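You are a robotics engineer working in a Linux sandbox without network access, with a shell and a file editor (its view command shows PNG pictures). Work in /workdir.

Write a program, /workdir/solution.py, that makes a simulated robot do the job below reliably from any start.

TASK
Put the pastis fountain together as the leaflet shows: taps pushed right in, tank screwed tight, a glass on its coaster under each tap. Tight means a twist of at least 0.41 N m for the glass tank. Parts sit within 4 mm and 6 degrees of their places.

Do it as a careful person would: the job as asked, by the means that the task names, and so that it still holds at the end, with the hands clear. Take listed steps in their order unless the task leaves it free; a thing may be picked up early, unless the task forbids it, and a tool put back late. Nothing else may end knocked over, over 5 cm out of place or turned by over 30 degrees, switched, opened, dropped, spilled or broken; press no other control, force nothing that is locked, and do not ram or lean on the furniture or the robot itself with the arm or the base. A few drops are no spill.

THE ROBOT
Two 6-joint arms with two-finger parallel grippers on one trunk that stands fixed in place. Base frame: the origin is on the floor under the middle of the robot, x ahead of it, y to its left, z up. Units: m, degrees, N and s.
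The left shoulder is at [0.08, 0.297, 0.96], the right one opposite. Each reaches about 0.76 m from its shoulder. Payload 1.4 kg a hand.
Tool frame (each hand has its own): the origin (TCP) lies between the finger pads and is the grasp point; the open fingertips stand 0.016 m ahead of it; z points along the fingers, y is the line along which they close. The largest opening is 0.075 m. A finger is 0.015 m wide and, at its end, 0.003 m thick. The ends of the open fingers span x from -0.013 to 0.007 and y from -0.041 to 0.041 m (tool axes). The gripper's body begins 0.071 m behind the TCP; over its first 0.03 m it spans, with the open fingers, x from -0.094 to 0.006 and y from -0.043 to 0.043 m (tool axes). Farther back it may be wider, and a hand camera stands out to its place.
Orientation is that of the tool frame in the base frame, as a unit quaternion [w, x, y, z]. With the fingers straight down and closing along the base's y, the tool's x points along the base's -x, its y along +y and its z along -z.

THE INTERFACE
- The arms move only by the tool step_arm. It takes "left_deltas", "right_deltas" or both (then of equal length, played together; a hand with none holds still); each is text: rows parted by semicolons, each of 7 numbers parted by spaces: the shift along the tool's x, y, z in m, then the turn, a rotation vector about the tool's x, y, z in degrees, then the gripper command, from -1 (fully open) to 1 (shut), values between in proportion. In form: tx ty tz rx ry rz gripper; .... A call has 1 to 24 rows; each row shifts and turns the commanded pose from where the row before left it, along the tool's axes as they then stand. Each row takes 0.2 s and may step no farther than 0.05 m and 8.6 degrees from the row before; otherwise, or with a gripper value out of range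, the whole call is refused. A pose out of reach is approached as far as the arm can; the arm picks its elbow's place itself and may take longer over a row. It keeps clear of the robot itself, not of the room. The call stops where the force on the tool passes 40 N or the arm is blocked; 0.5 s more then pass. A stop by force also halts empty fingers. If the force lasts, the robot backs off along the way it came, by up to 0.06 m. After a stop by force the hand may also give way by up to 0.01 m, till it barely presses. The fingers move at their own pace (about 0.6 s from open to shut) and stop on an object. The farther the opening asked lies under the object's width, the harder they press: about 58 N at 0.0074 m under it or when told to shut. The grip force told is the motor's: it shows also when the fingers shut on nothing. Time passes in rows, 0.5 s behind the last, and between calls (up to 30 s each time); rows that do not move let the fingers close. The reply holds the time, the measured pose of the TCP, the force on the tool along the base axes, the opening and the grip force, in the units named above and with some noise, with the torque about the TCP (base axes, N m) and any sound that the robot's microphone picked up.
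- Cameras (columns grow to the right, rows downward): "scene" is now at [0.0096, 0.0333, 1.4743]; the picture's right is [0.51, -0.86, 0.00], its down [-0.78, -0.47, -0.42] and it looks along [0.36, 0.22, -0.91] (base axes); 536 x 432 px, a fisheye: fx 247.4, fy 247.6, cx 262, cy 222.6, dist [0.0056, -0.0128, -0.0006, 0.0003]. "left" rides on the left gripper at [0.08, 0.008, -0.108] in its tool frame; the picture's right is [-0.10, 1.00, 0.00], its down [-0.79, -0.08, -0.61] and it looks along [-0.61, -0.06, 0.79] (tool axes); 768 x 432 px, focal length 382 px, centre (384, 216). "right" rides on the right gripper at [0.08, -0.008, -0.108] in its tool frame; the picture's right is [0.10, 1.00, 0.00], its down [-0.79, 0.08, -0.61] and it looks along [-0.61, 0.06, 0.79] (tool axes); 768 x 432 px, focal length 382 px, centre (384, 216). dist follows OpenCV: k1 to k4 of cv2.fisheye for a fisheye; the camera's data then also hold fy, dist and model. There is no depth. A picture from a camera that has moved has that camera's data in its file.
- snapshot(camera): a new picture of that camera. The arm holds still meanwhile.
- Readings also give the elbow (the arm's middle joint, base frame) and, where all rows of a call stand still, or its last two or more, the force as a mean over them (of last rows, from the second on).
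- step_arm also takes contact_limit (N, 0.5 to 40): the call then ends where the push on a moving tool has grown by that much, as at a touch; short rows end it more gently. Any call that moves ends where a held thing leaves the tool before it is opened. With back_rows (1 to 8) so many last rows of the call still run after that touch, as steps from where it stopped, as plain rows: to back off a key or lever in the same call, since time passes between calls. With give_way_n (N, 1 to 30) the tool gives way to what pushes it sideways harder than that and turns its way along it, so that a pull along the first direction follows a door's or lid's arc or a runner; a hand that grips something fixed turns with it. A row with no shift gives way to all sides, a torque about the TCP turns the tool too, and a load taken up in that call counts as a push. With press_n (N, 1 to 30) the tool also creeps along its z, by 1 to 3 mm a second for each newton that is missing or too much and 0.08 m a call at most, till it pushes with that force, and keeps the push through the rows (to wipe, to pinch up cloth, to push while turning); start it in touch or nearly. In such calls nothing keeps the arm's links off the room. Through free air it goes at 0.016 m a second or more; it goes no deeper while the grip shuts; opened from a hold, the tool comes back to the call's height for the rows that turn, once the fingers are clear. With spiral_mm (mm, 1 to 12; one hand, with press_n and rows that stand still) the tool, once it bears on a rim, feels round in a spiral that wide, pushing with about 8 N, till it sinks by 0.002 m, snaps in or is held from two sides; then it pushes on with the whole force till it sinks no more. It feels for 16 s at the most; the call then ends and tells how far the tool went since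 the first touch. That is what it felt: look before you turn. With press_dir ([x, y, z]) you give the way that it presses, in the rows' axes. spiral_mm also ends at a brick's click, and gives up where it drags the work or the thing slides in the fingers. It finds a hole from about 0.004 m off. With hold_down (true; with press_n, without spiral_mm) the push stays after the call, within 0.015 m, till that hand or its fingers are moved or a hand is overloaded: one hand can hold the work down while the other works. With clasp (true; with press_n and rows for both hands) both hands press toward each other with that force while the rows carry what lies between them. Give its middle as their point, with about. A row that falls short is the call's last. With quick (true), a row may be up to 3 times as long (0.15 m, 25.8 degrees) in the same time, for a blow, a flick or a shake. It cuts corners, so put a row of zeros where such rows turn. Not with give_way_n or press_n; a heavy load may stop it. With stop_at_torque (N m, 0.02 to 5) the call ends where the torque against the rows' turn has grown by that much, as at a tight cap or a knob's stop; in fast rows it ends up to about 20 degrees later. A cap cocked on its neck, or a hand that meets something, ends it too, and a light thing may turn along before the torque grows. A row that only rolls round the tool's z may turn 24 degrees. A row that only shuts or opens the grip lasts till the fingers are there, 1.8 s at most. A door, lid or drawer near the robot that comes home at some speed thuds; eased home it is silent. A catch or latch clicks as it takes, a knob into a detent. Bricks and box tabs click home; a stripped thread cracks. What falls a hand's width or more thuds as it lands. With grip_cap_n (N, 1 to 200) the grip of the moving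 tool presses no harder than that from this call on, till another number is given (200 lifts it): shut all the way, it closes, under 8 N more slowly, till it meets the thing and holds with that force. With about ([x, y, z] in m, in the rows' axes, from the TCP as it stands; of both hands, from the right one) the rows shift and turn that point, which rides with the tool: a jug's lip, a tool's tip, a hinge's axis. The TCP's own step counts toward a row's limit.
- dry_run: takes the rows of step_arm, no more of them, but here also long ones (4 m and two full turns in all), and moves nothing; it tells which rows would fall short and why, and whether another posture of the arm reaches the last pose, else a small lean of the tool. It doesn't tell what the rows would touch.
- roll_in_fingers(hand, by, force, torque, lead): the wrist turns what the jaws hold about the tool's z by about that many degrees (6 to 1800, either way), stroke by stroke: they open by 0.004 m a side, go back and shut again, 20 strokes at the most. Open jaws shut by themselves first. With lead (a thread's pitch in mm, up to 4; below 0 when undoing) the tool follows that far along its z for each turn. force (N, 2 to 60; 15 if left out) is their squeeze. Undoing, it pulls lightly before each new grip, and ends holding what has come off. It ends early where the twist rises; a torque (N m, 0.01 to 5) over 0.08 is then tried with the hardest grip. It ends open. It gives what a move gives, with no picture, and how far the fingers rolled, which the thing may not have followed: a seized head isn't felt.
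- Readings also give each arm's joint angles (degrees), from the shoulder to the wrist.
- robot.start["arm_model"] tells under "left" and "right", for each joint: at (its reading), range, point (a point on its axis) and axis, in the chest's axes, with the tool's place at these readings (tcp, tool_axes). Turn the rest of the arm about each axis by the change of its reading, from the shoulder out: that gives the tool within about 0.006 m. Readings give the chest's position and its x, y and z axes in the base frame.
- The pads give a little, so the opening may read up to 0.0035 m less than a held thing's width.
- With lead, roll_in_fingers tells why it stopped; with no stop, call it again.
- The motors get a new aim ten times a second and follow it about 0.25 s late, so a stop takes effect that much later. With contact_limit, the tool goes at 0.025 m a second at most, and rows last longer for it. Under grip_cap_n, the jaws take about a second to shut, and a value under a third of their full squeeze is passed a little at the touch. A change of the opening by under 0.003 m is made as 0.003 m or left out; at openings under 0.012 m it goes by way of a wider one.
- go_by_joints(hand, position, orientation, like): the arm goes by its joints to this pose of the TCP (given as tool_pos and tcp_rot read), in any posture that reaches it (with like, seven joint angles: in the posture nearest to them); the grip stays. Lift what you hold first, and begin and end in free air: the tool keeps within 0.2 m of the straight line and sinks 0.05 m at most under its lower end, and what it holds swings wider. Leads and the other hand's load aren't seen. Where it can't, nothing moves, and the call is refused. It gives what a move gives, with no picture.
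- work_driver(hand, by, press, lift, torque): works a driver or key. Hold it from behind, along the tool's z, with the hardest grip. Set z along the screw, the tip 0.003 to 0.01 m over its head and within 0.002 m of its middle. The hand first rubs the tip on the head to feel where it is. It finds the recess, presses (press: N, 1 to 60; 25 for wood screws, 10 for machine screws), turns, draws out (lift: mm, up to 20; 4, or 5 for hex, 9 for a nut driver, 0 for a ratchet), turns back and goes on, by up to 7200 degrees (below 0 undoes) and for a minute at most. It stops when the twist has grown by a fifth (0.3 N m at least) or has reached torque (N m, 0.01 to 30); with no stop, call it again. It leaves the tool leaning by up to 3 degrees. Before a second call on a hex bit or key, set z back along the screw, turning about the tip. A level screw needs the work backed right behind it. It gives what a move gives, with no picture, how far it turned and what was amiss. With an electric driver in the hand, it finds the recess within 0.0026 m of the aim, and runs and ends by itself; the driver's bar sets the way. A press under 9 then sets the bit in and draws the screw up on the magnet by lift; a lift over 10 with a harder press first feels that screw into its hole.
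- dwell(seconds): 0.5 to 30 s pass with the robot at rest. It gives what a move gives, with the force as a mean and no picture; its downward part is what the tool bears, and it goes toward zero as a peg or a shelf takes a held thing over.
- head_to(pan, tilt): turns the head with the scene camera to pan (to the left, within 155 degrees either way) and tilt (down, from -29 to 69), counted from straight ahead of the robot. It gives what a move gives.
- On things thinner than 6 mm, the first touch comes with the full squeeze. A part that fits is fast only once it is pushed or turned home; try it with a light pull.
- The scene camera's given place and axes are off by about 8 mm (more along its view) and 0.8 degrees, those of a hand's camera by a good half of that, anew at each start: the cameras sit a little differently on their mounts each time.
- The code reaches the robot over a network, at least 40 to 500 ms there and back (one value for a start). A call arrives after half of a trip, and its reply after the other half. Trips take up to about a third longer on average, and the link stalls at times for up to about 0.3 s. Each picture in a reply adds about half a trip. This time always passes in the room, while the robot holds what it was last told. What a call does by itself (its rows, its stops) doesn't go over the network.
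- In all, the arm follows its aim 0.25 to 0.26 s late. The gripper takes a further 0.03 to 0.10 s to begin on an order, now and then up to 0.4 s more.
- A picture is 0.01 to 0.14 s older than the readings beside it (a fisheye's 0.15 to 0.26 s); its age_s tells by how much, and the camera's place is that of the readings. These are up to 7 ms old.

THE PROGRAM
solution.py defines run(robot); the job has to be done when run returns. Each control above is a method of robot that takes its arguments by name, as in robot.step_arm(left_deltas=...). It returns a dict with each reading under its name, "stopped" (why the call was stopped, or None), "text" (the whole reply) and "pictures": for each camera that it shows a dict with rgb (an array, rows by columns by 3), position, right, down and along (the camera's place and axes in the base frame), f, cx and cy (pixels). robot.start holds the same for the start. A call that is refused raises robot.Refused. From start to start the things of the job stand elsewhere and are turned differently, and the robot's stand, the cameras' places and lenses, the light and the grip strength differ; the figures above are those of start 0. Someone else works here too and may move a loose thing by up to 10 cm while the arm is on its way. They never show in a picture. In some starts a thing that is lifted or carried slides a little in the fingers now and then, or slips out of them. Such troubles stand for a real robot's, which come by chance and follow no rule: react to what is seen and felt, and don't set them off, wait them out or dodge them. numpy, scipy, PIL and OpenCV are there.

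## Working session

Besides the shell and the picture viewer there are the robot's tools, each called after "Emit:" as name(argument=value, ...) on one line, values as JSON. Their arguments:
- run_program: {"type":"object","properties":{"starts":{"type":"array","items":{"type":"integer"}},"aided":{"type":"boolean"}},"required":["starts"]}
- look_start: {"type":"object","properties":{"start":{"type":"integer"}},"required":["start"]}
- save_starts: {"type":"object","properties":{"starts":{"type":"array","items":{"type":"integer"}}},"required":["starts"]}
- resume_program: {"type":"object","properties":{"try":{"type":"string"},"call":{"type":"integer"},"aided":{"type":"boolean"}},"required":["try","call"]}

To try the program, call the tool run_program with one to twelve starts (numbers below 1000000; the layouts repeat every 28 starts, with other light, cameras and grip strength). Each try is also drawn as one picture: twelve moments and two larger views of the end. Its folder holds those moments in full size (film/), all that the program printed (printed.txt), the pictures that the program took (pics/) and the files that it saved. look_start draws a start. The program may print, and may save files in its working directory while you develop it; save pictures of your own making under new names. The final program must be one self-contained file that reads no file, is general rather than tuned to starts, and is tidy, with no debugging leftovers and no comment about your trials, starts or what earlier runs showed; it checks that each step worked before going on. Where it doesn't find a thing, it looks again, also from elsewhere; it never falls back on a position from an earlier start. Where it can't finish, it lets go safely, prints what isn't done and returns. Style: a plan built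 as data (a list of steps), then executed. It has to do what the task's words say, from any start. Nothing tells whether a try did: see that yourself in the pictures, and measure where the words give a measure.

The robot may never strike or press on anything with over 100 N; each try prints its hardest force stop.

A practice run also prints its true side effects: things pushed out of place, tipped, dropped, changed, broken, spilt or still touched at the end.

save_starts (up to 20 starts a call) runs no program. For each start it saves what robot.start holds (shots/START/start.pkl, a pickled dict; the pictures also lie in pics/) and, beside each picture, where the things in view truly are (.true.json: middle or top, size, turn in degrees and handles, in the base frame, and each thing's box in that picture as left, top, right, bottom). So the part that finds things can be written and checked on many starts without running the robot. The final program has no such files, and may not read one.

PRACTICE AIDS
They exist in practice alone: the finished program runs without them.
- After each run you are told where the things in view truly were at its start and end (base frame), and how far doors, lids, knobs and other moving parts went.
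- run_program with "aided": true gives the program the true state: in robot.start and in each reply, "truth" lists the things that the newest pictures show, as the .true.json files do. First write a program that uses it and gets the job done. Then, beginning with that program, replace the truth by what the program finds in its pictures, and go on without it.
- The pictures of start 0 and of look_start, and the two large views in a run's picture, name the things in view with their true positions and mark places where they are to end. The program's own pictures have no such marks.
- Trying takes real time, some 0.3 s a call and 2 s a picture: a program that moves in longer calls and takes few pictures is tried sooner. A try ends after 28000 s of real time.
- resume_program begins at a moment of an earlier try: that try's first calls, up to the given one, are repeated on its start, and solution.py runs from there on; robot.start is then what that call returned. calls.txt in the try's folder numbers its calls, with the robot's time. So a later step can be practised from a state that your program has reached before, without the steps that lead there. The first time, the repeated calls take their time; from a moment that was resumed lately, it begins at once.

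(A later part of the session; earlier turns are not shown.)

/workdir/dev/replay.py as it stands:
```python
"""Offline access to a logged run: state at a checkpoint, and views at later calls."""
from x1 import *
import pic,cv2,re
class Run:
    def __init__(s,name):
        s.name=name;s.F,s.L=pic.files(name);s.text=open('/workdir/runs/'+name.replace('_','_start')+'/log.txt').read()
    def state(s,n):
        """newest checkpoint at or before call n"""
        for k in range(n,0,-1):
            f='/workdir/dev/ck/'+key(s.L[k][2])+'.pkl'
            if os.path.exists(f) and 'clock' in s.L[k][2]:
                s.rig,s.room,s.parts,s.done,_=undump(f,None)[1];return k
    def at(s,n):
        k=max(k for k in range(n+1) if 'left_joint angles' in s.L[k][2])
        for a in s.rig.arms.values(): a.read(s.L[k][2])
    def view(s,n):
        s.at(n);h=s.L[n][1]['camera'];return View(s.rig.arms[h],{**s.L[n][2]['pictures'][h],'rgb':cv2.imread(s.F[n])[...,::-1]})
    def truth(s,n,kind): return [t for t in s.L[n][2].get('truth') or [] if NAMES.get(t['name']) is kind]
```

```bash
cd /workdir; sed -n 286,425p src/p9_job.py
```

```text
            self.lower(arm, displaced(arm.tool, -self.room.height_of(thing) * UP), UP, 1.0)
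        self.release(arm, thing.grip)


# ---------------------------------------------------------------- putting a part into its seat

APPROACH = (0.0105, 0.007, 0.0035, -0.0005, -0.006, -0.0065, -0.007, -0.0075)  # heights over the seat's mouth


class Insertion:
    """Puts the thing in a hand into a step's seat, in a given turn, as the camera of a watching hand guides it."""

    def __init__(self, job, arm, step, turn, watcher):
        self.job, self.rig, self.arm, self.step, self.turn, self.watcher = job, job.rig, arm, step, turn, watcher
        self.thing = arm.load
        self.probe = np.zeros(3)  # how far aside of the seat's middle the part is offered

    def tool_at(self, out):
        step = self.step
        return self.job.seat(step) @ pose(step.out * (step.thread + out) + self.probe) @ self.turn @ inverse(self.thing.hold)

    def stray(self):
        """How far the part's leading end is aside of its line."""
        nose = carry(self.thing.hold, self.step.nose)
        return square_to(carry(self.arm.tool, nose) - carry(self.tool_at(0), nose), self.job.way_out(self.step))

    def look(self):
        view = self.rig.picture(self.watcher)
        shown = self.job.refit_load(self.arm, view)
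        self.job.sight(self.step, [view], self.watcher is not self.arm)
        return shown

    def back_off(self):
        self.rig.line(self.arm, self.tool_at(self.step.depth + 0.016), 0.009)

    def look_from_above(self):
        """Lifts the part, as far as the arm reaches, over what hides it, and sees how it sits in the hand."""
        raised = displaced(np.tile(self.arm.tool, (4, 1, 1)), np.outer([0.045, 0.03, 0.015, 0], UP))
        self.rig.line(self.arm, raised[np.argmax(leeway(self.arm.chain.solve(raised)) > 0)])
        self.job.refit_load(self.arm, self.rig.picture(self.watcher))
        self.back_off()

    def approach(self):
        """Brings the part into the mouth in short moves, each of which makes up for how the ones before strayed.

        On the rim that draws it toward the middle. Returns the offset that the aims need, or None if it stays there.
        """
        step, offset = self.step, np.zeros(3)
        for height in APPROACH:
            self.rig.line(self.arm, displaced(self.tool_at(max(step.depth + height, -0.001)), offset), 0.005, push=0)
            offset = np.clip(offset - (0.5 if height > -0.005 else 1.0) * self.stray(), -0.007, 0.007)
            self.look()
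            entered = self.job.offset(step)[0] - step.thread < max(step.depth - 0.0035, 0.002)
            if entered or height < -0.005 and np.linalg.norm(self.stray()) < 0.0014:
                return offset
        return None

    def probe_for(self, attempt):
        """After some misses the part is offered a little aside, each time another way."""
        return spin(137 * attempt * self.step.out) @ [0, 0.0018 * (attempt > 2), 0]

    def is_home(self, attempt):
        step, (out, aside, _) = self.step, self.job.offset(self.step)
        return out - step.thread < 0.002 + 0.2 * step.depth and aside < step.slack + 0.0004 * attempt

    def tries(self):
        """Offers the part until it is home."""
        step, arm = self.step, self.arm
        for attempt in range(8):
            if not self.look() and attempt % 3 == 0:
                self.look_from_above()
            self.probe = self.probe_for(attempt)
            offset = self.approach()
            if offset is not None:
                self.job.lower(arm, displaced(self.tool_at(0), offset), self.job.way_out(step), step.force)
                self.look()
                if self.is_home(attempt):
                    return
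            self.back_off()
        raise Trouble(f"the {step.kind.name} does not go into its seat")

    def run(self):
        """Leaves the hand holding the part in its seat. After trouble it holds it clear, or has let go where it sticks."""
        step, arm = self.step, self.arm
        self.job.move(arm, self.tool_at(step.depth + 0.02))
        try:
            self.tries()
        except Trouble:
            if arm.load and self.job.offset(step)[0] > step.depth / 2:
                self.back_off()
            if arm.load and self.job.offset(step)[0] < step.depth + 0.002:
                self.job.release(arm, arm.load.grip)
            raise


TIGHT = 0.7  # N m to screw the tank to, well over the 0.41 asked for
PITCH = 0.0025


class Screwing:
    """Turns the part in a hand clockwise on its seat, stroke by stroke."""

    def __init__(self, rig, arm, step, seat):
        self.rig, self.arm, self.step, self.seat = rig, arm, step, seat
        self.thing, self.grip, self.first = arm.load, arm.load.grip, arm.tool
        self.axis = pose(carry(arm.tool, self.grip.pad[:3, 3]), seat[:3, :3])
        self.thread = max((inverse(seat) @ arm.load.place)[2, 3], 0)
        self.turned, self.angle, self.twist = 0, 0, 0  # degrees in all and in this stroke; N m

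    def posture(self, angle):
        sunk = min(self.turned * PITCH / 360, self.thread)
        return self.arm.chain.solve(self.axis @ shift(z=-sunk) @ turn_z(-angle) @ inverse(self.axis) @ self.first)

    def stroke(self):
        """Turns on in short moves, feeling the twist after each, to the end of the sweep or until it is tight."""
        arm = self.arm
        for _ in range(self.step.sweep):
            snug = self.twist > 0.25
            if snug:
                self.rig.fingers(arm, 0)
            turns = (2,) if snug else (4, 8, 12) if self.turned > 600 else (6, 12, 18)
            way, before = [self.posture(self.angle + turn) for turn in turns], arm.joints
            push = arm.lead_for(way[-1], -self.step.force * UP, -self.twist * snug * UP, self.axis[:3, 3])
            self.rig.follow(arm, way, push - arm.bearing(way[-1]))
            self.twist = -arm.twist(way[-1] - before, self.axis)
            gained = -spin_of(arm.tool @ inverse(self.first))[2] - self.angle
            self.angle, self.turned = self.angle + gained, self.turned + gained
            if self.twist >= TIGHT or self.angle > self.step.sweep - 10:
                return self.rig.press(arm)
        raise Trouble(f"the {self.thing.kind.name} cannot be turned")

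    def regrip(self):
        """Lets go, turns the hand back and grips again."""
        arm = self.arm
        self.rig.fingers(arm, self.grip.width + 0.012)
        self.rig.follow(arm, [self.posture(self.angle * (1 - share)) for share in eased(14)])
        self.rig.fingers(arm, 0, self.grip.force)
        self.angle = 0
        if abs(arm.width - self.grip.width) > 0.005:
            raise Missing(self.thing)
```

```bash
cd /workdir; cat src/p4_parts.py src/p5_sight.py
```

```text
# ---------------------------------------------------------------- the shapes of the hand and the parts

# a finger's corners in the tool frame; y counts outward from half the opening
BLADE = [(6.5, -0.8, 12.2), (6.5, 2, 12.2), (-5.9, 0.1, 13.7), (-5.9, 2, 13.7), (8.6, 2.2, -56), (6, 14, -56),
         (-67.9, 3.4, -56), (-67.9, 9.4, -56), (-21.6, 0.3, -4), (-21.6, 3.3, -4)]
WEDGE = [(7.4, 4.9, -11), (6.4, 2.4, -11), (-26, 3.9, -11), (7.7, 23.2, -56), (7.7, 4, -56), (-58, 14.5, -56),
         (-58, 6, -56)]


@functools.lru_cache(64)
def finger_solids(width):
    return [Hull(np.array(corners) * [1, side, 1] + [0, side * width * 500, 0])
            for corners in (BLADE, WEDGE) for side in (1, -1)]


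@functools.lru_cache(64)
def hand_screens(hand, width):
    """Solids a little larger than what the hand hides from its camera."""
    half = width * 500
    grown = [Hull([np.add(corner, step) * [1, side, 1] + [0, side * half, 0] for corner in corners
                   for step in ((0.7, 0.7, 0.7), (-0.7, -0.7, 0.7))]) for corners in (BLADE, WEDGE) for side in (1, -1)]
    roots = [box((-90, 9), (side * (half + 1), side * (half + 26)), (-75, -55)) for side in (1, -1)]
    return grown + roots + [box((-90, 9), (SIDE[hand] * (half - 37), SIDE[hand] * (half + 26)), (-90, -62))]


@functools.lru_cache(64)
def hand_balls(width):
    """Balls (x, y, z, radius) in the tool frame that fill the fingers, the gripper and its camera."""
    chains = [((4.7, 1.5, 14.4), (-4.3, 1.5, 14.4), 1.6, 1.6, 3), ((4.7, 2, 8), (4.5, 3, -11), 2, 3, 4),
              ((-8.5, 2, 8), (-25, 3, -11), 2, 3, 5), ((3.5, 4.5, -18), (-2, 13, -53), 4.5, 11, 5),
              ((-29, 4, -18), (-56, 11, -52), 4, 9, 6), ((-4, 2.5, -3), (-27, 12, -50), 2.5, 10, 6),
              ((-3, 14, -62), (-84, 14, -62), 12, 11, 6)]
    finger = np.vstack([np.linspace((*start, first), (*end, last), count) for start, end, first, last, count in chains])
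    balls = [(finger + [0, width * 500, 0, 0]) * [1, side, 1, 1] for side in (1, -1)]
    balls.append([(x, y, -82, 18) for x in np.linspace(-79, -9, 4) for y in np.linspace(-29, 29, 4)])
    balls.append([(-44, 0, -115, 33), (-44, 0, -140, 33), (-44, 0, -166, 40), (-80, 0, -105, 18)])
    balls.append([(84, 0, -113, 24), (58, 0, -120, 12), (35, 0, -124, 12), (10, 0, -128, 12)])
    return np.vstack(balls) / 1000


def squares(*levels):
    """The corners of a square bar along z, from (height, half width) pairs."""
    return [(x * half, y * half, z) for z, half in levels for x in (1, -1) for y in (1, -1)]


TURN_STEP = 15  # degrees between the turns in which a round part is tried


def every_way(stance):
    return [turn_z(yaw) @ stance for yaw in range(0, 360, TURN_STEP)]


class Kind:
    """A kind of part, with z up in its frame.

    clarity is the share of its outline that pictures usually show, period the turn about z after which it looks
    the same (0: any), stand the solids of the holder that it comes on, and tilts the turns about x in which it
    comes to rest when it falls over.
    """

    def __init__(self, name, solids, mass=0.0, clarity=1.0, period=0, stand=(), tilts=()):
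        self.name, self.solids, self.mass, self.clarity = name, solids, mass, clarity
        self.period, self.stand = period, list(stand)
        eyes = np.vstack([np.eye(3), -np.eye(3)]) + 0.3
        points = np.vstack([outline(solids, eye)[0] for eye in eyes])
        self.points = points[np.unique(np.floor(points / 0.007), axis=0, return_index=True)[1]]
        self.middle = (points.min(0) + points.max(0)) / 2
        self.radius = np.linalg.norm(points - self.middle, axis=1).max()
        self.turns = np.array([turn_z(angle) for angle in range(0, 360, period or TURN_STEP)])
        self.standing = [turn_z(yaw) for yaw in range(0, period or 1, 5 if self.radius > 0.1 else TURN_STEP)]
        self.lying = [every_way(turn_x(tilt)) for tilt in tilts]

    def middles(self, places):
        return places[:, :3, :3] @ self.middle + places[:, :3, 3]

    def stances(self):
        """All the ways in which the part can be turned, in steps."""
        tilted = np.array([turn_z(yaw) @ turn_x(tilt) for tilt in range(0, 181, TURN_STEP)
                           for yaw in np.arange(0, 360, TURN_STEP / max(np.sin(np.radians(tilt)), 0.01))])
        return (tilted[:, None] @ self.turns).reshape(-1, 4, 4) if self.period else tilted


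ALONG_X = turn_y(90)
RING = [(32 + 1.1 * np.cos(angle), 18.5 + 1.1 * np.sin(angle)) for angle in np.radians(range(-30, 211, 30))]
FOOT_TOP = 0.018  # the height of the foot's plate
FOOT = Kind("foot", [
    box((-100, 100), (-35, 35), (0, 3)), box((-117.2, 117.2), (-51.7, 51.7), (2.3, 17)),
    Lathe([(0, 18), (26.3, 18), (26.3, 21.5), (15.1, 28), (8, 39.7), (0, 39.7)]),
    Lathe([(0, 38.4), (7.7, 38.4), (12.9, 57.4), (8.9, 85), (6, 110.1), (0, 110.1)]),
    Lathe([(0, 109.1), (5.6, 109.1), (13, 117.9), (13, 122), (0, 122)]),
    Hull(squares((121, 6), (136.7, 6), (139, 4.5))), Lathe(RING, shift(-0.072)), Lathe(RING, shift(0.072))], 1.15, 0.6, 180)
COASTER = Kind("coaster", [rod(24, 0, 1), Lathe([(0, 0.8), (29, 0.8), (29, 14), (26, 14), (24.2, 4), (0, 4)])], 0.03, 0.75)
GLASS = Kind("glass", [
    Lathe([(0, 0), (21, 0), (28, 74), (0, 74)], clear=True), Lathe([(26.9, 62), (27.1, 62), (27.4, 67), (27.2, 67)]),
    Lathe([(0, 9.8), (19.3, 9.8), (0, 9.9)], clear=True)], 0.1, 0.36, tilts=[84.5])
BLOCK = Kind("block", [
    box((-27.8, 27.8), (-13.8, 13.8), (0, 24)),
    Lathe([(0, 23), (15.5, 23), (15.5, 27), (8.8, 27), (8.8, 37.5), (7.1, 40), (0, 40)]),
    *(box((27 * side, 27.82 * side), (-4.4, 4.4), (7.6, 16.4)) for side in (1, -1))], 0.28, 0.52, 180, tilts=[86.5])
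TAP = Kind("tap", [
    Hull(squares((-17, 2.8), (-15.4, 4.5), (0.5, 4.5)), ALONG_X),
    Lathe([(0, 0), (8, 0), (8, 3.2), (4.7, 3.2), (4.7, 37), (0, 37)], ALONG_X),
    Lathe([(0, -6), (7.8, -6), (8.5, 9.3), (2.9, 11.3), (2.9, 15), (0, 15)], shift(0.02)),
    Hull([(20 + x * (2.8 - cut[0]), y * (12.9 - cut[1]), 20.7 + z * (6.4 - cut[2])) for cut in 1.2 - 1.2 * np.eye(3)
          for x, y, z in itertools.product((1, -1), repeat=3)]),
    rod(3.5, 36, 43, ALONG_X), rod(3.5, -16.4, -0.5, shift(0.044))], 0.04, 0.48, 360,
    [box((-15.7, -2), (4.9, 8.8), (-22, 3.5)), box((-15.7, -2), (-8.8, -4.9), (-22, 3.5)),
     box((30.2, 35), (-8.5, 8.5), (-22, -4.9))], tilts=[76, -76])
SEAL = Kind("seal", [Lathe([(10.1, 0), (18.3, 0), (18.3, 5), (10.1, 5)])], 0.005, 0.68, 0,
            [Lathe([(0, -10), (14, -10), (14, 0), (8, 0), (8, 6), (0, 6)])])
TANK = Kind("tank", [
    Lathe([(0, 0), (17, 0), (17, 12), (20.3, 15), (0, 15)]),
    Lathe([(0, 11), (18, 11), (31.5, 20), (40.2, 30), (45.7, 42), (46.8, 52), (43.7, 63), (34.8, 74), (28.4, 85), (0, 85)],
          clear=True),
    Lathe([(26.2, 85), (28.4, 85), (28.4, 100), (26.2, 100)])], 0.3, 0.57, tilts=[52, 112, 84])
SIEVE = Kind("sieve", [Lathe([(0, 0), (22, 0), (24.7, 4.5), (24.7, 29), (28.5, 29), (28.5, 43), (26.5, 43), (25, 40.5),
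                              (25, 32), (21.5, 32), (21.5, 3), (0, 3)])], 0.05, 0.62, tilts=[81.5])
LID = Kind("lid", [
    Lathe([(0, 0), (23.4, 0), (23.4, 6.5), (29.5, 6.5), (29.5, 9.5), (15, 17), (3, 21), (0, 21)]),
    Lathe([(0, 20), (3, 20), (3, 26.7), (8.3, 26.7), (8.3, 37.7), (3.9, 42), (0, 42)])], 0.04, 0.62)
BOARD = box((-165, 165), (-440, 440), (-12, 0))
STANDS = [(SEAL, shift(-0.115, 0.36, 0.01)), (TAP, shift(-0.115, -0.27, 0.022) @ turn_z(-90)),
          (TAP, shift(-0.035, -0.27, 0.022) @ turn_z(-90))]  # where the board holds parts
FITTINGS = [(Kind("holder", kind.stand), place) for kind, place in STANDS] + [(Kind("stud", [rod(8, 0, 12)]), shift(-0.01, 0.31))]


class Grip:
    """A way to hold a part. The jaws close along the part's y axis turned by a heading, round a point on its x axis.

    Lengths are in mm: floor is how low on the part the fingertips go, depth where on the pads the part's upright
    axis crosses them. force is the squeeze in N. leans are those of the fingers that suit a part that stands.
    All this is given in a frame on the part, if not in its own.
    """

    def __init__(self, width, floor, depth, force, heading=0, x=0, leans=(0, 10, 20, 30, 38, 45, 52), penalty=0.0,
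                 frame=np.eye(4)):
        self.width, self.force, self.leans, self.penalty = width / 1000, force, leans, penalty
        self.opening = min(self.width + 0.02, FULL_OPENING)
        self.pad, self.floor = shift(z=depth / 1000), frame @ shift(x / 1000, 0, floor / 1000) @ turn_z(heading)

    def tools(self, leans):
        """The tool's pose in the part's frame for each of some leans."""
        heights = (0.016 - self.pad[2, 3]) * abs(np.cos(np.radians(leans))) + 0.0055 * abs(np.sin(np.radians(leans)))
        pads = np.array([shift(z=height) @ pointing(0, lean) for height, lean in zip(heights, leans)])
        return self.floor @ pads @ inverse(self.pad)


EVERY_LEAN = range(-116, 125, 8)  # for a part that has fallen over
GRIPS = {
    FOOT: [Grip(12, 124.5, 9, 200, heading, leans=(0, 10, 18, 25, 30, 34, 38, 43)) for heading in (0, 90)],
    COASTER: [Grip(58, 5, 11, 20)],
    GLASS: [Grip(55, 52, 3, 18)],
    BLOCK: [Grip(56, 6, 7, 40, 90), Grip(28, 6, 7, 40, 0, -19, penalty=1.5)],
    TAP: [Grip(width, floor, 10, 200, heading, 20, range(-20, 53, 8), penalty)
          for width, floor, headings, penalty in ((5.6, 13, (90, -90), 0), (25.8, 14, (0, 180), 0.5)) for heading in headings],
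    SEAL: [Grip(37, -1.5, 13, 4), Grip(37, 1.2, 14, 4, penalty=2)],
    TANK: [Grip(57, 87, 10, 30)],
    SIEVE: [Grip(57, 31.5, 10, 20)],
    LID: [Grip(16.6, 26, 9, 25)],
}
SIDE_GRIPS = {TAP: [Grip(width, floor, 11, 40, heading, x, penalty=1.5, frame=shift(z=middle / 1000) @ turn_x(roll))
                    for width, floor, x, middle in ((33, -5, 20, 10.5), (9, -4.5, -9, 0))
                    for roll in (90, -90) for heading in (0, 180)]}  # further ways to hold a part that has fallen over


# ---------------------------------------------------------------- pictures, and fitting shapes to their edges

COLOUR_MIX = np.array([[0.4, 0.4, 0.2], [0.8, 0, -0.8], [1.2, -1.2, 0]], np.float32)  # lightness and two hues


class View:
    """A picture of a hand camera, with the camera's true place."""

    def __init__(self, arm, picture):
        self.arm, self.joints, self.width = arm, arm.joints.copy(), arm.width
        self.rgb = np.ascontiguousarray(picture["rgb"])
        self.focal, self.centre = picture["f"], np.array([picture["cx"], picture["cy"]]) - 0.5
        self.camera = arm.tool @ arm.mount

    @property
    def eye(self):
        return self.camera[:3, 3]

    @property
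    def tool(self):
        return self.camera @ inverse(self.arm.mount)

    def project(self, points):
        local = carry(inverse(self.camera), points)
        return local[..., :2] / np.maximum(local[..., 2:], 0.01) * self.focal + self.centre

    def frames(self, pixels, margin=4):
        return ((pixels > margin) & (pixels < np.array(self.rgb.shape[1::-1]) - 1 - margin)).all(-1)

    def sees(self, points, screens=()):
        """Whether points lie in the picture, hidden neither by the hand nor by other solids."""
        hand = moved(hand_screens(self.arm.hand, self.width), self.tool)
        return self.frames(self.project(points)) & ~hidden(hand + list(screens), points, self.eye)

    def open_pixels(self):
        """A mask of the pixels that the hand does not cover."""
        mask = np.full(self.rgb.shape[:2], 255, np.uint8)
        for solid in moved(hand_screens(self.arm.hand, self.width), self.tool):
            corners = self.project(carry(solid.frame, solid.corners)).astype(np.int32)
            cv2.fillConvexPoly(mask, cv2.convexHull(corners), 0)
        return mask

    def colours(self, pixels):
        flat = pixels.reshape(-1, pixels.shape[-2], 2).astype(np.float32)
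        values = cv2.remap(self.rgb.astype(np.float32), flat, None, cv2.INTER_LINEAR, borderMode=cv2.BORDER_REPLICATE)
        return values.reshape(pixels.shape[:-1] + (3,))

    def edges_across(self, pixels, normals, reach):
        """Offsets and strengths (0 to 1) of the best edges that cross each normal within reach."""
        offsets = np.arange(-reach - 3, reach + 3.1, 0.5)
        sideways = np.array([-1.5, 0, 1.5])[:, None, None] * (normals[:, ::-1] * [1, -1])
        strips = self.colours((pixels + sideways)[:, :, None] + offsets[:, None] * normals[:, None])
        level = ndimage.uniform_filter1d(strips.mean((0, 3)), 9, axis=1) + 25
        strips = strips @ COLOUR_MIX.T
        across = np.linalg.norm(ndimage.gaussian_filter1d(strips.mean(0), 1.4, axis=1, order=1), axis=2) * 2
        along = np.linalg.norm(ndimage.gaussian_filter1d(strips[2] - strips[0], 1.4, axis=1), axis=2) / 3
        before, middle, after = across[:, 4:-6], across[:, 5:-5], across[:, 6:-4]
        contrast = (np.maximum(across - 1.5 * along - 1, 0) / level)[:, 5:-5]
        strength = contrast ** 2 / (contrast ** 2 + 0.045 ** 2) * ((middle > before) & (middle >= after))
        places = offsets[5:-5] + 0.25 * (after - before) / np.maximum(2 * middle - before - after, 1e-6)
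        best = np.argsort(-strength, axis=1)[:, :2 + int(reach / 2)]
        return np.take_along_axis(places, best, 1).clip(-99, 99), np.take_along_axis(strength, best, 1)

    def edge_map(self):
        """At half size and for eight directions: how clearly an edge runs that way nearby; NaN behind the hand."""
        smooth = cv2.GaussianBlur(self.rgb.astype(np.float32), (0, 0), 0.9)
        level = cv2.blur(smooth.mean(2), (5, 5)) + 25
        down, right = np.gradient(smooth @ COLOUR_MIX.T, axis=(0, 1))
        angles = np.linspace(0, np.pi, 8, endpoint=False, dtype=np.float32)
        across = np.stack([np.linalg.norm(np.cos(angle) * down - np.sin(angle) * right, axis=2) for angle in angles], 2)
        contrast = np.maximum(across - 1.5 * np.roll(across, 4, 2) - 1, 0) / level[..., None]
        strength = ndimage.maximum_filter(contrast ** 2 / (contrast ** 2 + 0.04 ** 2), (4, 4, 1))[::2, ::2]
        strength = ndimage.gaussian_filter(strength, (1.1, 1.1, 0))
        strength -= 0.7 * ndimage.uniform_filter(strength.mean(2), 9)[..., None]
        strength[self.open_pixels()[::2, ::2] == 0] = np.nan
        strength[[0, -1]] = strength[:, [0, -1]] = np.nan
        return strength.astype(np.float16)


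class Fit:
    """Where a shape was found. support is the share of its outline that lies on edges in the pictures.

    sureness is lower than that where the edges leave a direction open, as in a chance fit to a straight edge.
    """

    def __init__(self, place, support=0.0, sureness=0.0, points=0, covariance=np.eye(6)):
        self.place, self.support, self.sureness = place, support, sureness
        self.points, self.covariance = points, covariance


def sample_edges(solids, place, pivot, view, reach, screens, bare):
    """For the outline that a view shows: its shift per unit nudge about the pivot, and the edges near it."""
    points, directions = outline(solids, carry(inverse(place), view.eye))
    points, directions = carry(place, points), directions @ place[:3, :3].T
    pixels = view.project(points)
    tangents = view.project(points + SPACING * directions) - pixels
    lengths = np.linalg.norm(tangents, axis=1)
    kept = (view.frames(pixels) if bare else view.sees(points, screens)) & (lengths > 0.3)
    kept &= np.diff(np.floor(np.cumsum(np.minimum(lengths / 3, 1))), prepend=0) > 0
    if kept.sum() < 8:
        return None
    points, pixels, normals = points[kept], pixels[kept], unit(tangents[kept, ::-1] * [1, -1])
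    depth = (points - view.eye) @ view.camera[:3, 2]
    slope = np.c_[normals * view.focal, -(normals * (pixels - view.centre)).sum(1)] / depth[:, None]
    slope = slope @ view.camera[:3, :3].T
    slope = np.c_[slope @ pivot[:3, :3], np.radians(np.cross(points - pivot[:3, 3], slope)) @ pivot[:3, :3]]
    return (slope, normals, *view.edges_across(pixels, normals, reach))


def refine(solids, guess, views, spread, reach=8, pivot=None, screens=(), wobble=1.0, bare=False):
    """Fits a shape to the edges of pictures.

    spread is the guess's doubt along and about the pivot's axes (m and degrees), reach the first search
    distance in pixels and wobble the doubt of each camera's aim in pixels. screens may hide the shape.
    """
    pivot = guess if pivot is None else pivot
    random = np.random.default_rng(0)
    prior = np.r_[spread, np.full(2 * len(views), wobble if len(views) > 1 else 0.01)] ** -2.0
    values, place = np.zeros(len(prior)), guess
    for turn, reach in enumerate([reach, max(reach / 2, 3), 3]):
        blocks = []
        for index, view in enumerate(views):
            own = pose((pivot @ nudge(values))[:3, 3], pivot[:3, :3])
            sample = sample_edges(solids, place, own, view, reach + (len(views) > 1), screens, bare)
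            if sample:
                slope = np.zeros((len(sample[0]), len(prior)))
                slope[:, :6], slope[:, 6 + 2 * index:8 + 2 * index] = sample[:2]
                blocks.append((slope, sample[2] + (sample[0] @ values[:6])[:, None], sample[3]))
        if not blocks:
            return Fit(guess)
        slope, offsets, strengths = (np.vstack(column) for column in zip(*blocks))
        starts = values[None]
        if turn == 0:
            scatter = np.linalg.inv(slope[:, :6].T @ slope[:, :6] / len(slope) / (reach / 4) ** 2 + np.diag(prior[:6]))
            starts = np.zeros((int(1.5 * reach), len(prior)))
            starts[1:, :6] = random.normal(size=(len(starts) - 1, 6)) @ np.linalg.cholesky(scatter).T
        for width in np.geomspace(max(reach / 3.5, 1.3), 0.8, 9):
            misses = offsets - (starts @ slope.T)[..., None]
            pulls = strengths * np.exp(-0.5 * (misses / width) ** 2)
            total = pulls.sum(2)
            weights = total / (total + 0.25) / width ** 2 / 3
            normal = (slope.T * weights[:, None]) @ slope + np.diag(prior)
            pull = (weights * (pulls * misses).sum(2) / (total + 1e-9)) @ slope - prior * starts
            starts = starts + 1.3 * np.linalg.solve(normal, pull[..., None])[..., 0]
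        best = np.argmax(np.log(total + 0.25).sum(1) / 3 - 0.5 * starts ** 2 @ prior)
        values = starts[best]
        place = pivot @ nudge(values) @ inverse(pivot) @ guess
    hits, across = pulls[best].max(1), unit(slope[:, :3])
    shares = linalg.eigvalsh(across.T * hits @ across + 3 * hits.mean() * np.eye(3), across.T @ across + 3 * np.eye(3))
    return Fit(place, hits.mean(), min(hits.mean(), 1.5 * shares.min()), len(slope), np.linalg.inv(normal[best])[:6, :6])
```

```bash
cd /workdir; cat dev/t43.py; cat dev/t44.py; cat dev/live.py
```

```text
"""offline replay of the looks of an insertion"""
from replay import *
import glob
class J(Job):
    def __init__(s,R):
        s.plan=leaflet();s.rig,s.room=R.rig,copy.deepcopy(R.room) if 0 else R.room;s.parts={k:R.parts[k.name] for k in s.plan if k.name in R.parts};s.done=[k for k in s.plan if k.name in R.done];s.lost=[];s.setbacks=collections.Counter();s.doubtful=[]
def cases(name,batches):
    for d in sorted(sum((glob.glob('/workdir/runs/%s_*'%b) for b in batches),[])):
        R=Run(d.split('/')[-1].replace('_start','_'))
        for blk in re.split(r'\n(?=\d+ STEP )',R.text)[1:]:
            m=re.match(r'(\d+) STEP (.*) clock',blk);t=list(re.finditer(r'take \w+ (\w+) grip (\d) lean (\S+)',blk))
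            if m[2]==name and t and 'stray' in blk:
                b=blk[t[-1].start():].split('check')[0];N=sorted({int(x) for x in re.findall(r'\n(\d+) +held',b)})
                yield R,int(m[1]),t[-1][1],int(t[-1][2]),int(t[-1][3]),N;break
def replay(case,name,variant):
    R,n0,hand,g,lean,N=case;R.state(n0);j=J(R);step=[s for s in j.plan if s.name==name][0]
    if step.base not in j.parts: return []
    for a in j.rig.arms.values(): a.load=None
    thing=j.room.all_of(step.kind)[0];arm=j.rig.arms[hand];thing.grip=GRIPS[step.kind][g];thing.hold=inverse(thing.grip.tools([lean])[0]);arm.load=thing;j.parts[step]=thing;thing.on_stand=False
    variant(j,step);out=[]
    for i,n in enumerate(N):
        v=R.view(n)
        if v.arm is not arm: continue
        try:
            j.refit_load(arm,v)
            if i: j.look_at(step,v,i==1)
        except Trouble as e: out.append(None);break
        a,b=R.truth(n,step.kind),R.truth(n,step.base.kind)
        if i and a and b and b[0]['tilt']<2:
            B=j.parts[step.base];top=UP*B.kind.middle[2]*2;out.append((thing.place[:3,3]-carry(B.place,top)-(np.array(a[0]['centre'])-thing.kind.middle)+(b[0]['centre']+top/2))*1000)
            d=unit(square_to(B.middle-v.eye,UP));out[-1]=np.array([d,np.cross(UP,d),UP])@out[-1]
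    return out
def plain(j,step): j.look_at=lambda step,v,first:j.sight(step,[v])
def nominal(j,step): plain(j,step);j.parts[step.base].place=j.seat(step.base)
def alone(j,step): plain(j,step);step.marks=[step.base]
def narrow(j,step):
    def look(step,v,first):
        if first: return j.sight(step,[v])
        old=sol.refine
        def r(solids,guess,views,spread,reach,*a,**k): return old(solids,guess,views,spread,reach,*a,**k) if reach<20 else Fit(guess)
        sol.refine=r
        try: j.sight(step,[v])
        finally: sol.refine=old
    j.look_at=look
def nom_narrow(j,step): nominal(j,step);narrow(j,step)
def alone_narrow(j,step): alone(j,step);narrow(j,step);j.parts[step.base].clarity*=.7
def report(name,variants,batches):
    C=list(cases(name,batches))
    for v in variants:
        E=[replay(c,name,v) for c in C];e=np.array([x for o in E for x in o if x is not None]);h=np.hypot(e[:,0],e[:,1])
        print(v.__name__,'lost',sum(any(x is None for x in o) for o in E),'n',len(e),'mean',e.mean(0).round(1),'sd',e.std(0).round(1),'aside rms %.2f p90 %.1f p98 %.1f  z mean %.1f rms %.2f'%(np.sqrt((h**2).mean()),np.percentile(h,90),np.percentile(h,98),e[:,2].mean(),e[:,2].std()),
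              [(c[0].name,round(max(np.hypot(*x[:2]) for x in o if x is not None))) for c,o in zip(C,E) if any(x is not None and np.hypot(*x[:2])>3.5 for x in o)],flush=True)
if __name__=='__main__': report(sys.argv[1],[globals()[v] for v in sys.argv[2:]],['028','029','032','037','039'])
from t43 import *
SUP=[]
def mk(ri,ro,z0=85,z1=100,s=1.0):
    def v(j,step):
        narrow(j,step)
        TANK.solids[2]=Lathe([(ri,z0),(ro,z0),(ro,z1),(ri,z1)])
        TANK.solids[1]=Lathe([(0, 11), (18*s, 11), (31.5*s, 20), (40.2*s, 30), (45.7*s, 42), (46.8*s, 52), (43.7*s, 63), (34.8*s, 74), (ro, z0), (0, z0)],clear=True)
        old=j.refit
        def refit(t,*a,**k):
            r0=sol.refine
            def r(*a,**k):
                f=r0(*a,**k)
                if f.points: SUP.append(f.support)
                return f
            sol.refine=r
            try: old(t,*a,**k)
            finally: sol.refine=r0
        j.refit=refit
    v.__name__=str((ri,ro,z0,z1,s));return v
for a in eval(sys.argv[1]):
    SUP.clear();report('sieve',[mk(*a)],['032','037','039']);print('   support %.3f'%np.mean(SUP),flush=True)
"""Runs src on the robot with logging, overlays and checkpoints."""
from x1 import *
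import cv2,contextlib
_src=open('/workdir/dev/env.py').read();exec(_src[_src.index('def truth'):])
S=types.SimpleNamespace(r=None,log=None,job=None,t0=time.time(),true={},busy=False,tw=[])
def log(*a): print(S.r.n if S.r else '',*a,file=S.log,flush=True)
def fmt(x,n=1): return '['+' '.join('%.*f'%(n,v) for v in x)+']'
def wrapm(cls,name):
    def deco(f):
        old=getattr(cls,name);setattr(cls,name,lambda s,*a,**k:f(old,s,*a,**k))
    return deco
_refine=sol.refine
def refine_(solids,guess,views,spread,reach=8,pivot=None,screens=(),*a,**k):
    f=_refine(solids,guess,views,spread,reach,pivot,screens,*a,**k);S.fit=f
    if S.busy and not(S.busy[:4]!='find' and reach>20 and f.support<=S.last+.04):
        S.last=f.support
        p=(guess if pivot is None else pivot)[:3,3];D=f.place@inverse(guess)
        log('  ',S.busy,'%.2f n%d'%(f.support,f.points),fmt((carry(D,p)-p)*1000),fmt(spin_of(D)),'sd',fmt(np.sqrt(np.diag(f.covariance))*[1e3,1e3,1e3,1,1,1]))
        try: os.makedirs('fit',exist_ok=True);cv2.imwrite('fit/%03d_%s.jpg'%(S.r.n,S.busy.replace(' ','_')),draw(views[-1],solids,f.place,size=330,screens=screens))
        except Exception as e: log('draw',e)
    return f
sol.refine=refine_
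@wrapm(Job,'refit')
def _(old,s,t,*a,**k):
    S.busy='refit '+t[-1].kind.name
    try: return old(s,t,*a,**k)
    finally: S.busy=False
@wrapm(Job,'refit_load')
def _(old,s,arm,*a,**k):
    S.busy='held '+arm.load.kind.name
    try: return old(s,arm,*a,**k)
    finally: S.busy=False
@wrapm(Job,'offset')
def _(old,s,step):
    o=old(s,step)
    if o[1]<.03 and step is s.next_step(): log('   offset out %.1f aside %.1f turn %.1f'%(o[0]*1000,o[1]*1000,o[2]),true_offset(s,step))
    return o
def true_of(t):
    T=[x for x in S.r.truth or [] if NAMES.get(x['name']) is t.kind]
    if T:
        x=min(T,key=lambda x:np.linalg.norm(x['centre']-t.middle))
        if np.linalg.norm(x['centre']-t.middle)<.03: return x
def true_offset(s,step):
    a,b=true_of(s.parts[step]),true_of(s.parts[step.base])
    if not(a and b): return ''
    P=s.parts[step.base].place;P=turn_z(b['yaw']+180*round((yaw_of(P)-b['yaw'])/180))
    want=carry(P@step.seat,step.kind.middle)-carry(P,step.base.kind.middle)
    return 'true '+fmt((np.array(a['centre'])-b['centre']-want)*1000)+' tilt %s/%s'%(a['tilt'],b['tilt'])
@wrapm(Rig,'call')
def _(old,s,name,**k):
    r=old(s,name,**k)
    if r.get('stopped') or r.get('sound'): log('  !!',r.get('stopped'),r.get('sound'))
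    if name=='snapshot':
        for x in r.get('truth') or []:
            if x['name'] in NAMES:
                L=S.true.setdefault(x['name'],[]);c=np.array(x['centre'])
                if not any(np.linalg.norm(c-o)<.008 for o in L):
                    L.append(c)
                    if S.job.room.board is not None and not any(t.kind is NAMES[x['name']] and np.linalg.norm(t.middle-c)<.012 for t in S.job.room.things) and x['name']!='yellow parts board': log('  ?? truth',x['name'],x['centre'],x['yaw'],x['tilt'])
    return r
@wrapm(Rig,'fingers')
def _(old,s,arm,opening,*a):
    old(s,arm,opening,*a)
    if opening==0 and not getattr(S,'quiet',0): log('   shut w %.1f %.0fN'%(arm.width*1000,s.reply[arm.hand+'_finger_force']))
@wrapm(Rig,'settle')
def _(old,s,arm,goal,free,point=(0,0,0),**k):
    n=S.r.n;old(s,arm,goal,free,point,**k);log('   settle %d'%(S.r.n-n),fmt((carry(arm.tool,point)-carry(goal,point))*1000),fmt(spin_of(arm.tool@inverse(goal))))
@wrapm(Arm,'twist')
def _(old,s,*a):
    t=old(s,*a);S.tw.append(-t);return t
@wrapm(Screwing,'tighten')
def _(old,s,*a):
    S.quiet=1
    try: return old(s,*a)
    finally: S.quiet=0;log('   twist',len(S.tw),' '.join('%.0f'%(100*t) for t in S.tw));S.tw=[]
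@wrapm(Threading,'is_home')
def _(old,s,*a):
    o=old(s,*a);log('  NOTE thread',o);return o
@wrapm(Job,'take')
def _(old,s,h,w):
    log('  take',h.thing.kind.name,h.arm.hand,'grip',(GRIPS[h.thing.kind]+SIDE_GRIPS[TAP]).index(h.grip),'lean %.0f'%np.degrees(np.arctan2(-h.tool[2,0],-h.tool[2,2])),fmt(h.thing.middle,3),'tilt %.0f'%tilt_of(h.thing.place));return old(s,h,w)
@wrapm(Insertion,'stray')
def _(old,s):
    v=old(s)
    if S.r.log[-1][0]!='snapshot': log('   stray',fmt(v*1000))
    return v
@wrapm(Insertion,'approach')
def _(old,s):
    n=S.r.n;o=old(s);log('  approach',(S.r.n-n)//2,'RIM' if o is None else fmt(o*1000));return o
@wrapm(Job,'check')
def _(old,s,step,v):
    log('  check',v.arm.hand);return old(s,step,v)
@wrapm(Job,'survey')
def _(old,s,*a):
    if S.resumed: S.resumed=False;return
    try: old(s,*a)
    except Trouble as e: log('TROUBLE in survey',e);S.troubles.append(str(e));raise
    log('surveyed',' | '.join('%s %s'%(t.kind.name,'%.0f'%(1000*min(np.linalg.norm(c-t.middle) for n,L in S.true.items() if NAMES[n] is t.kind for c in L)) if S.true else fmt(t.middle,3)) for t in s.room.things if t.kind.mass));ck(s,'survey')
_cal=sol.calibrate
def calibrate_(views,*a):
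    try: return _cal(views,*a)
    finally:
        if os.environ.get('KEEP',S.keep): dump((views,S.true,None),'survey.pkl')
sol.calibrate=calibrate_;S.keep=False
def ck(s,name):
    with contextlib.redirect_stdout(S.log): checkpoint(S.r,(s.rig,s.room,{k.name:v for k,v in s.parts.items()},[k.name for k in s.done],S.true),name)
@wrapm(Job,'perform')
def _(old,s,step):
    log('STEP',step.name,'clock %.0f real %.0f'%(S.r.last.get('clock',0),time.time()-S.t0))
    try: old(s,step)
    except (Trouble,ValueError) as e: log('TROUBLE',repr(e),'>'.join([f.name for f in traceback.extract_tb(e.__traceback__) if f.name!='_' and f.name!='<lambda>'][1:]));S.troubles.append('%s: %s'%(step.name,e));raise
    if step not in s.done: return
    if step.kind is FOOT: p=s.parts[step].place;log('  foot at',fmt(p[:2,3],3),'%.0f'%yaw_of(p))
    ck(s,step.name)
    if step.name==S.until: raise SystemExit
@wrapm(Job,'find')
def _(old,s,t):
    log('  find',t.kind.name,fmt(t.middle,3));S.busy='find '+t.kind.name
    try: old(s,t)
    except Trouble as e: log('TROUBLE in find',repr(e));raise
    finally: S.busy=False
    log('  found',fmt(t.middle,3),'tilt %.0f'%tilt_of(t.place),(true_of(t) or {}).get('centre'))
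def go(robot,until=None,keep=False,hook=None):
    S.r=r=Logged(robot);S.log=open('log.txt','w');S.troubles=[];S.until=until;S.keep=keep
    st=restore(r)
    if st: r.start=pickle.load(open('/workdir/shots/0/start.pkl','rb'))
    S.job=job=Job(r,leaflet())
    S.resumed=bool(st)
    if st:
        job.rig,job.room,parts,done,S.true=st;job.parts={k:parts[k.name] for k in job.plan if k.name in parts};job.done=[k for k in job.plan if k.name in done];job.lost=[t for t in job.room.things if t.__dict__.pop('is_lost',0)]
    try:
        if hook: hook(job)
        else: job.run()
    except SystemExit: pass
    except Exception: traceback.print_exc(file=S.log);print(traceback.format_exc()[-300:])
    finally: print('done:',[k.name for k in job.done][-1:],S.troubles,'calls',r.n,'real %.0f cpu %.0f mem %.0f'%(time.time()-S.t0,time.process_time(),__import__('resource').getrusage(0).ru_maxrss/1e3));r.save();S.log.flush()
```

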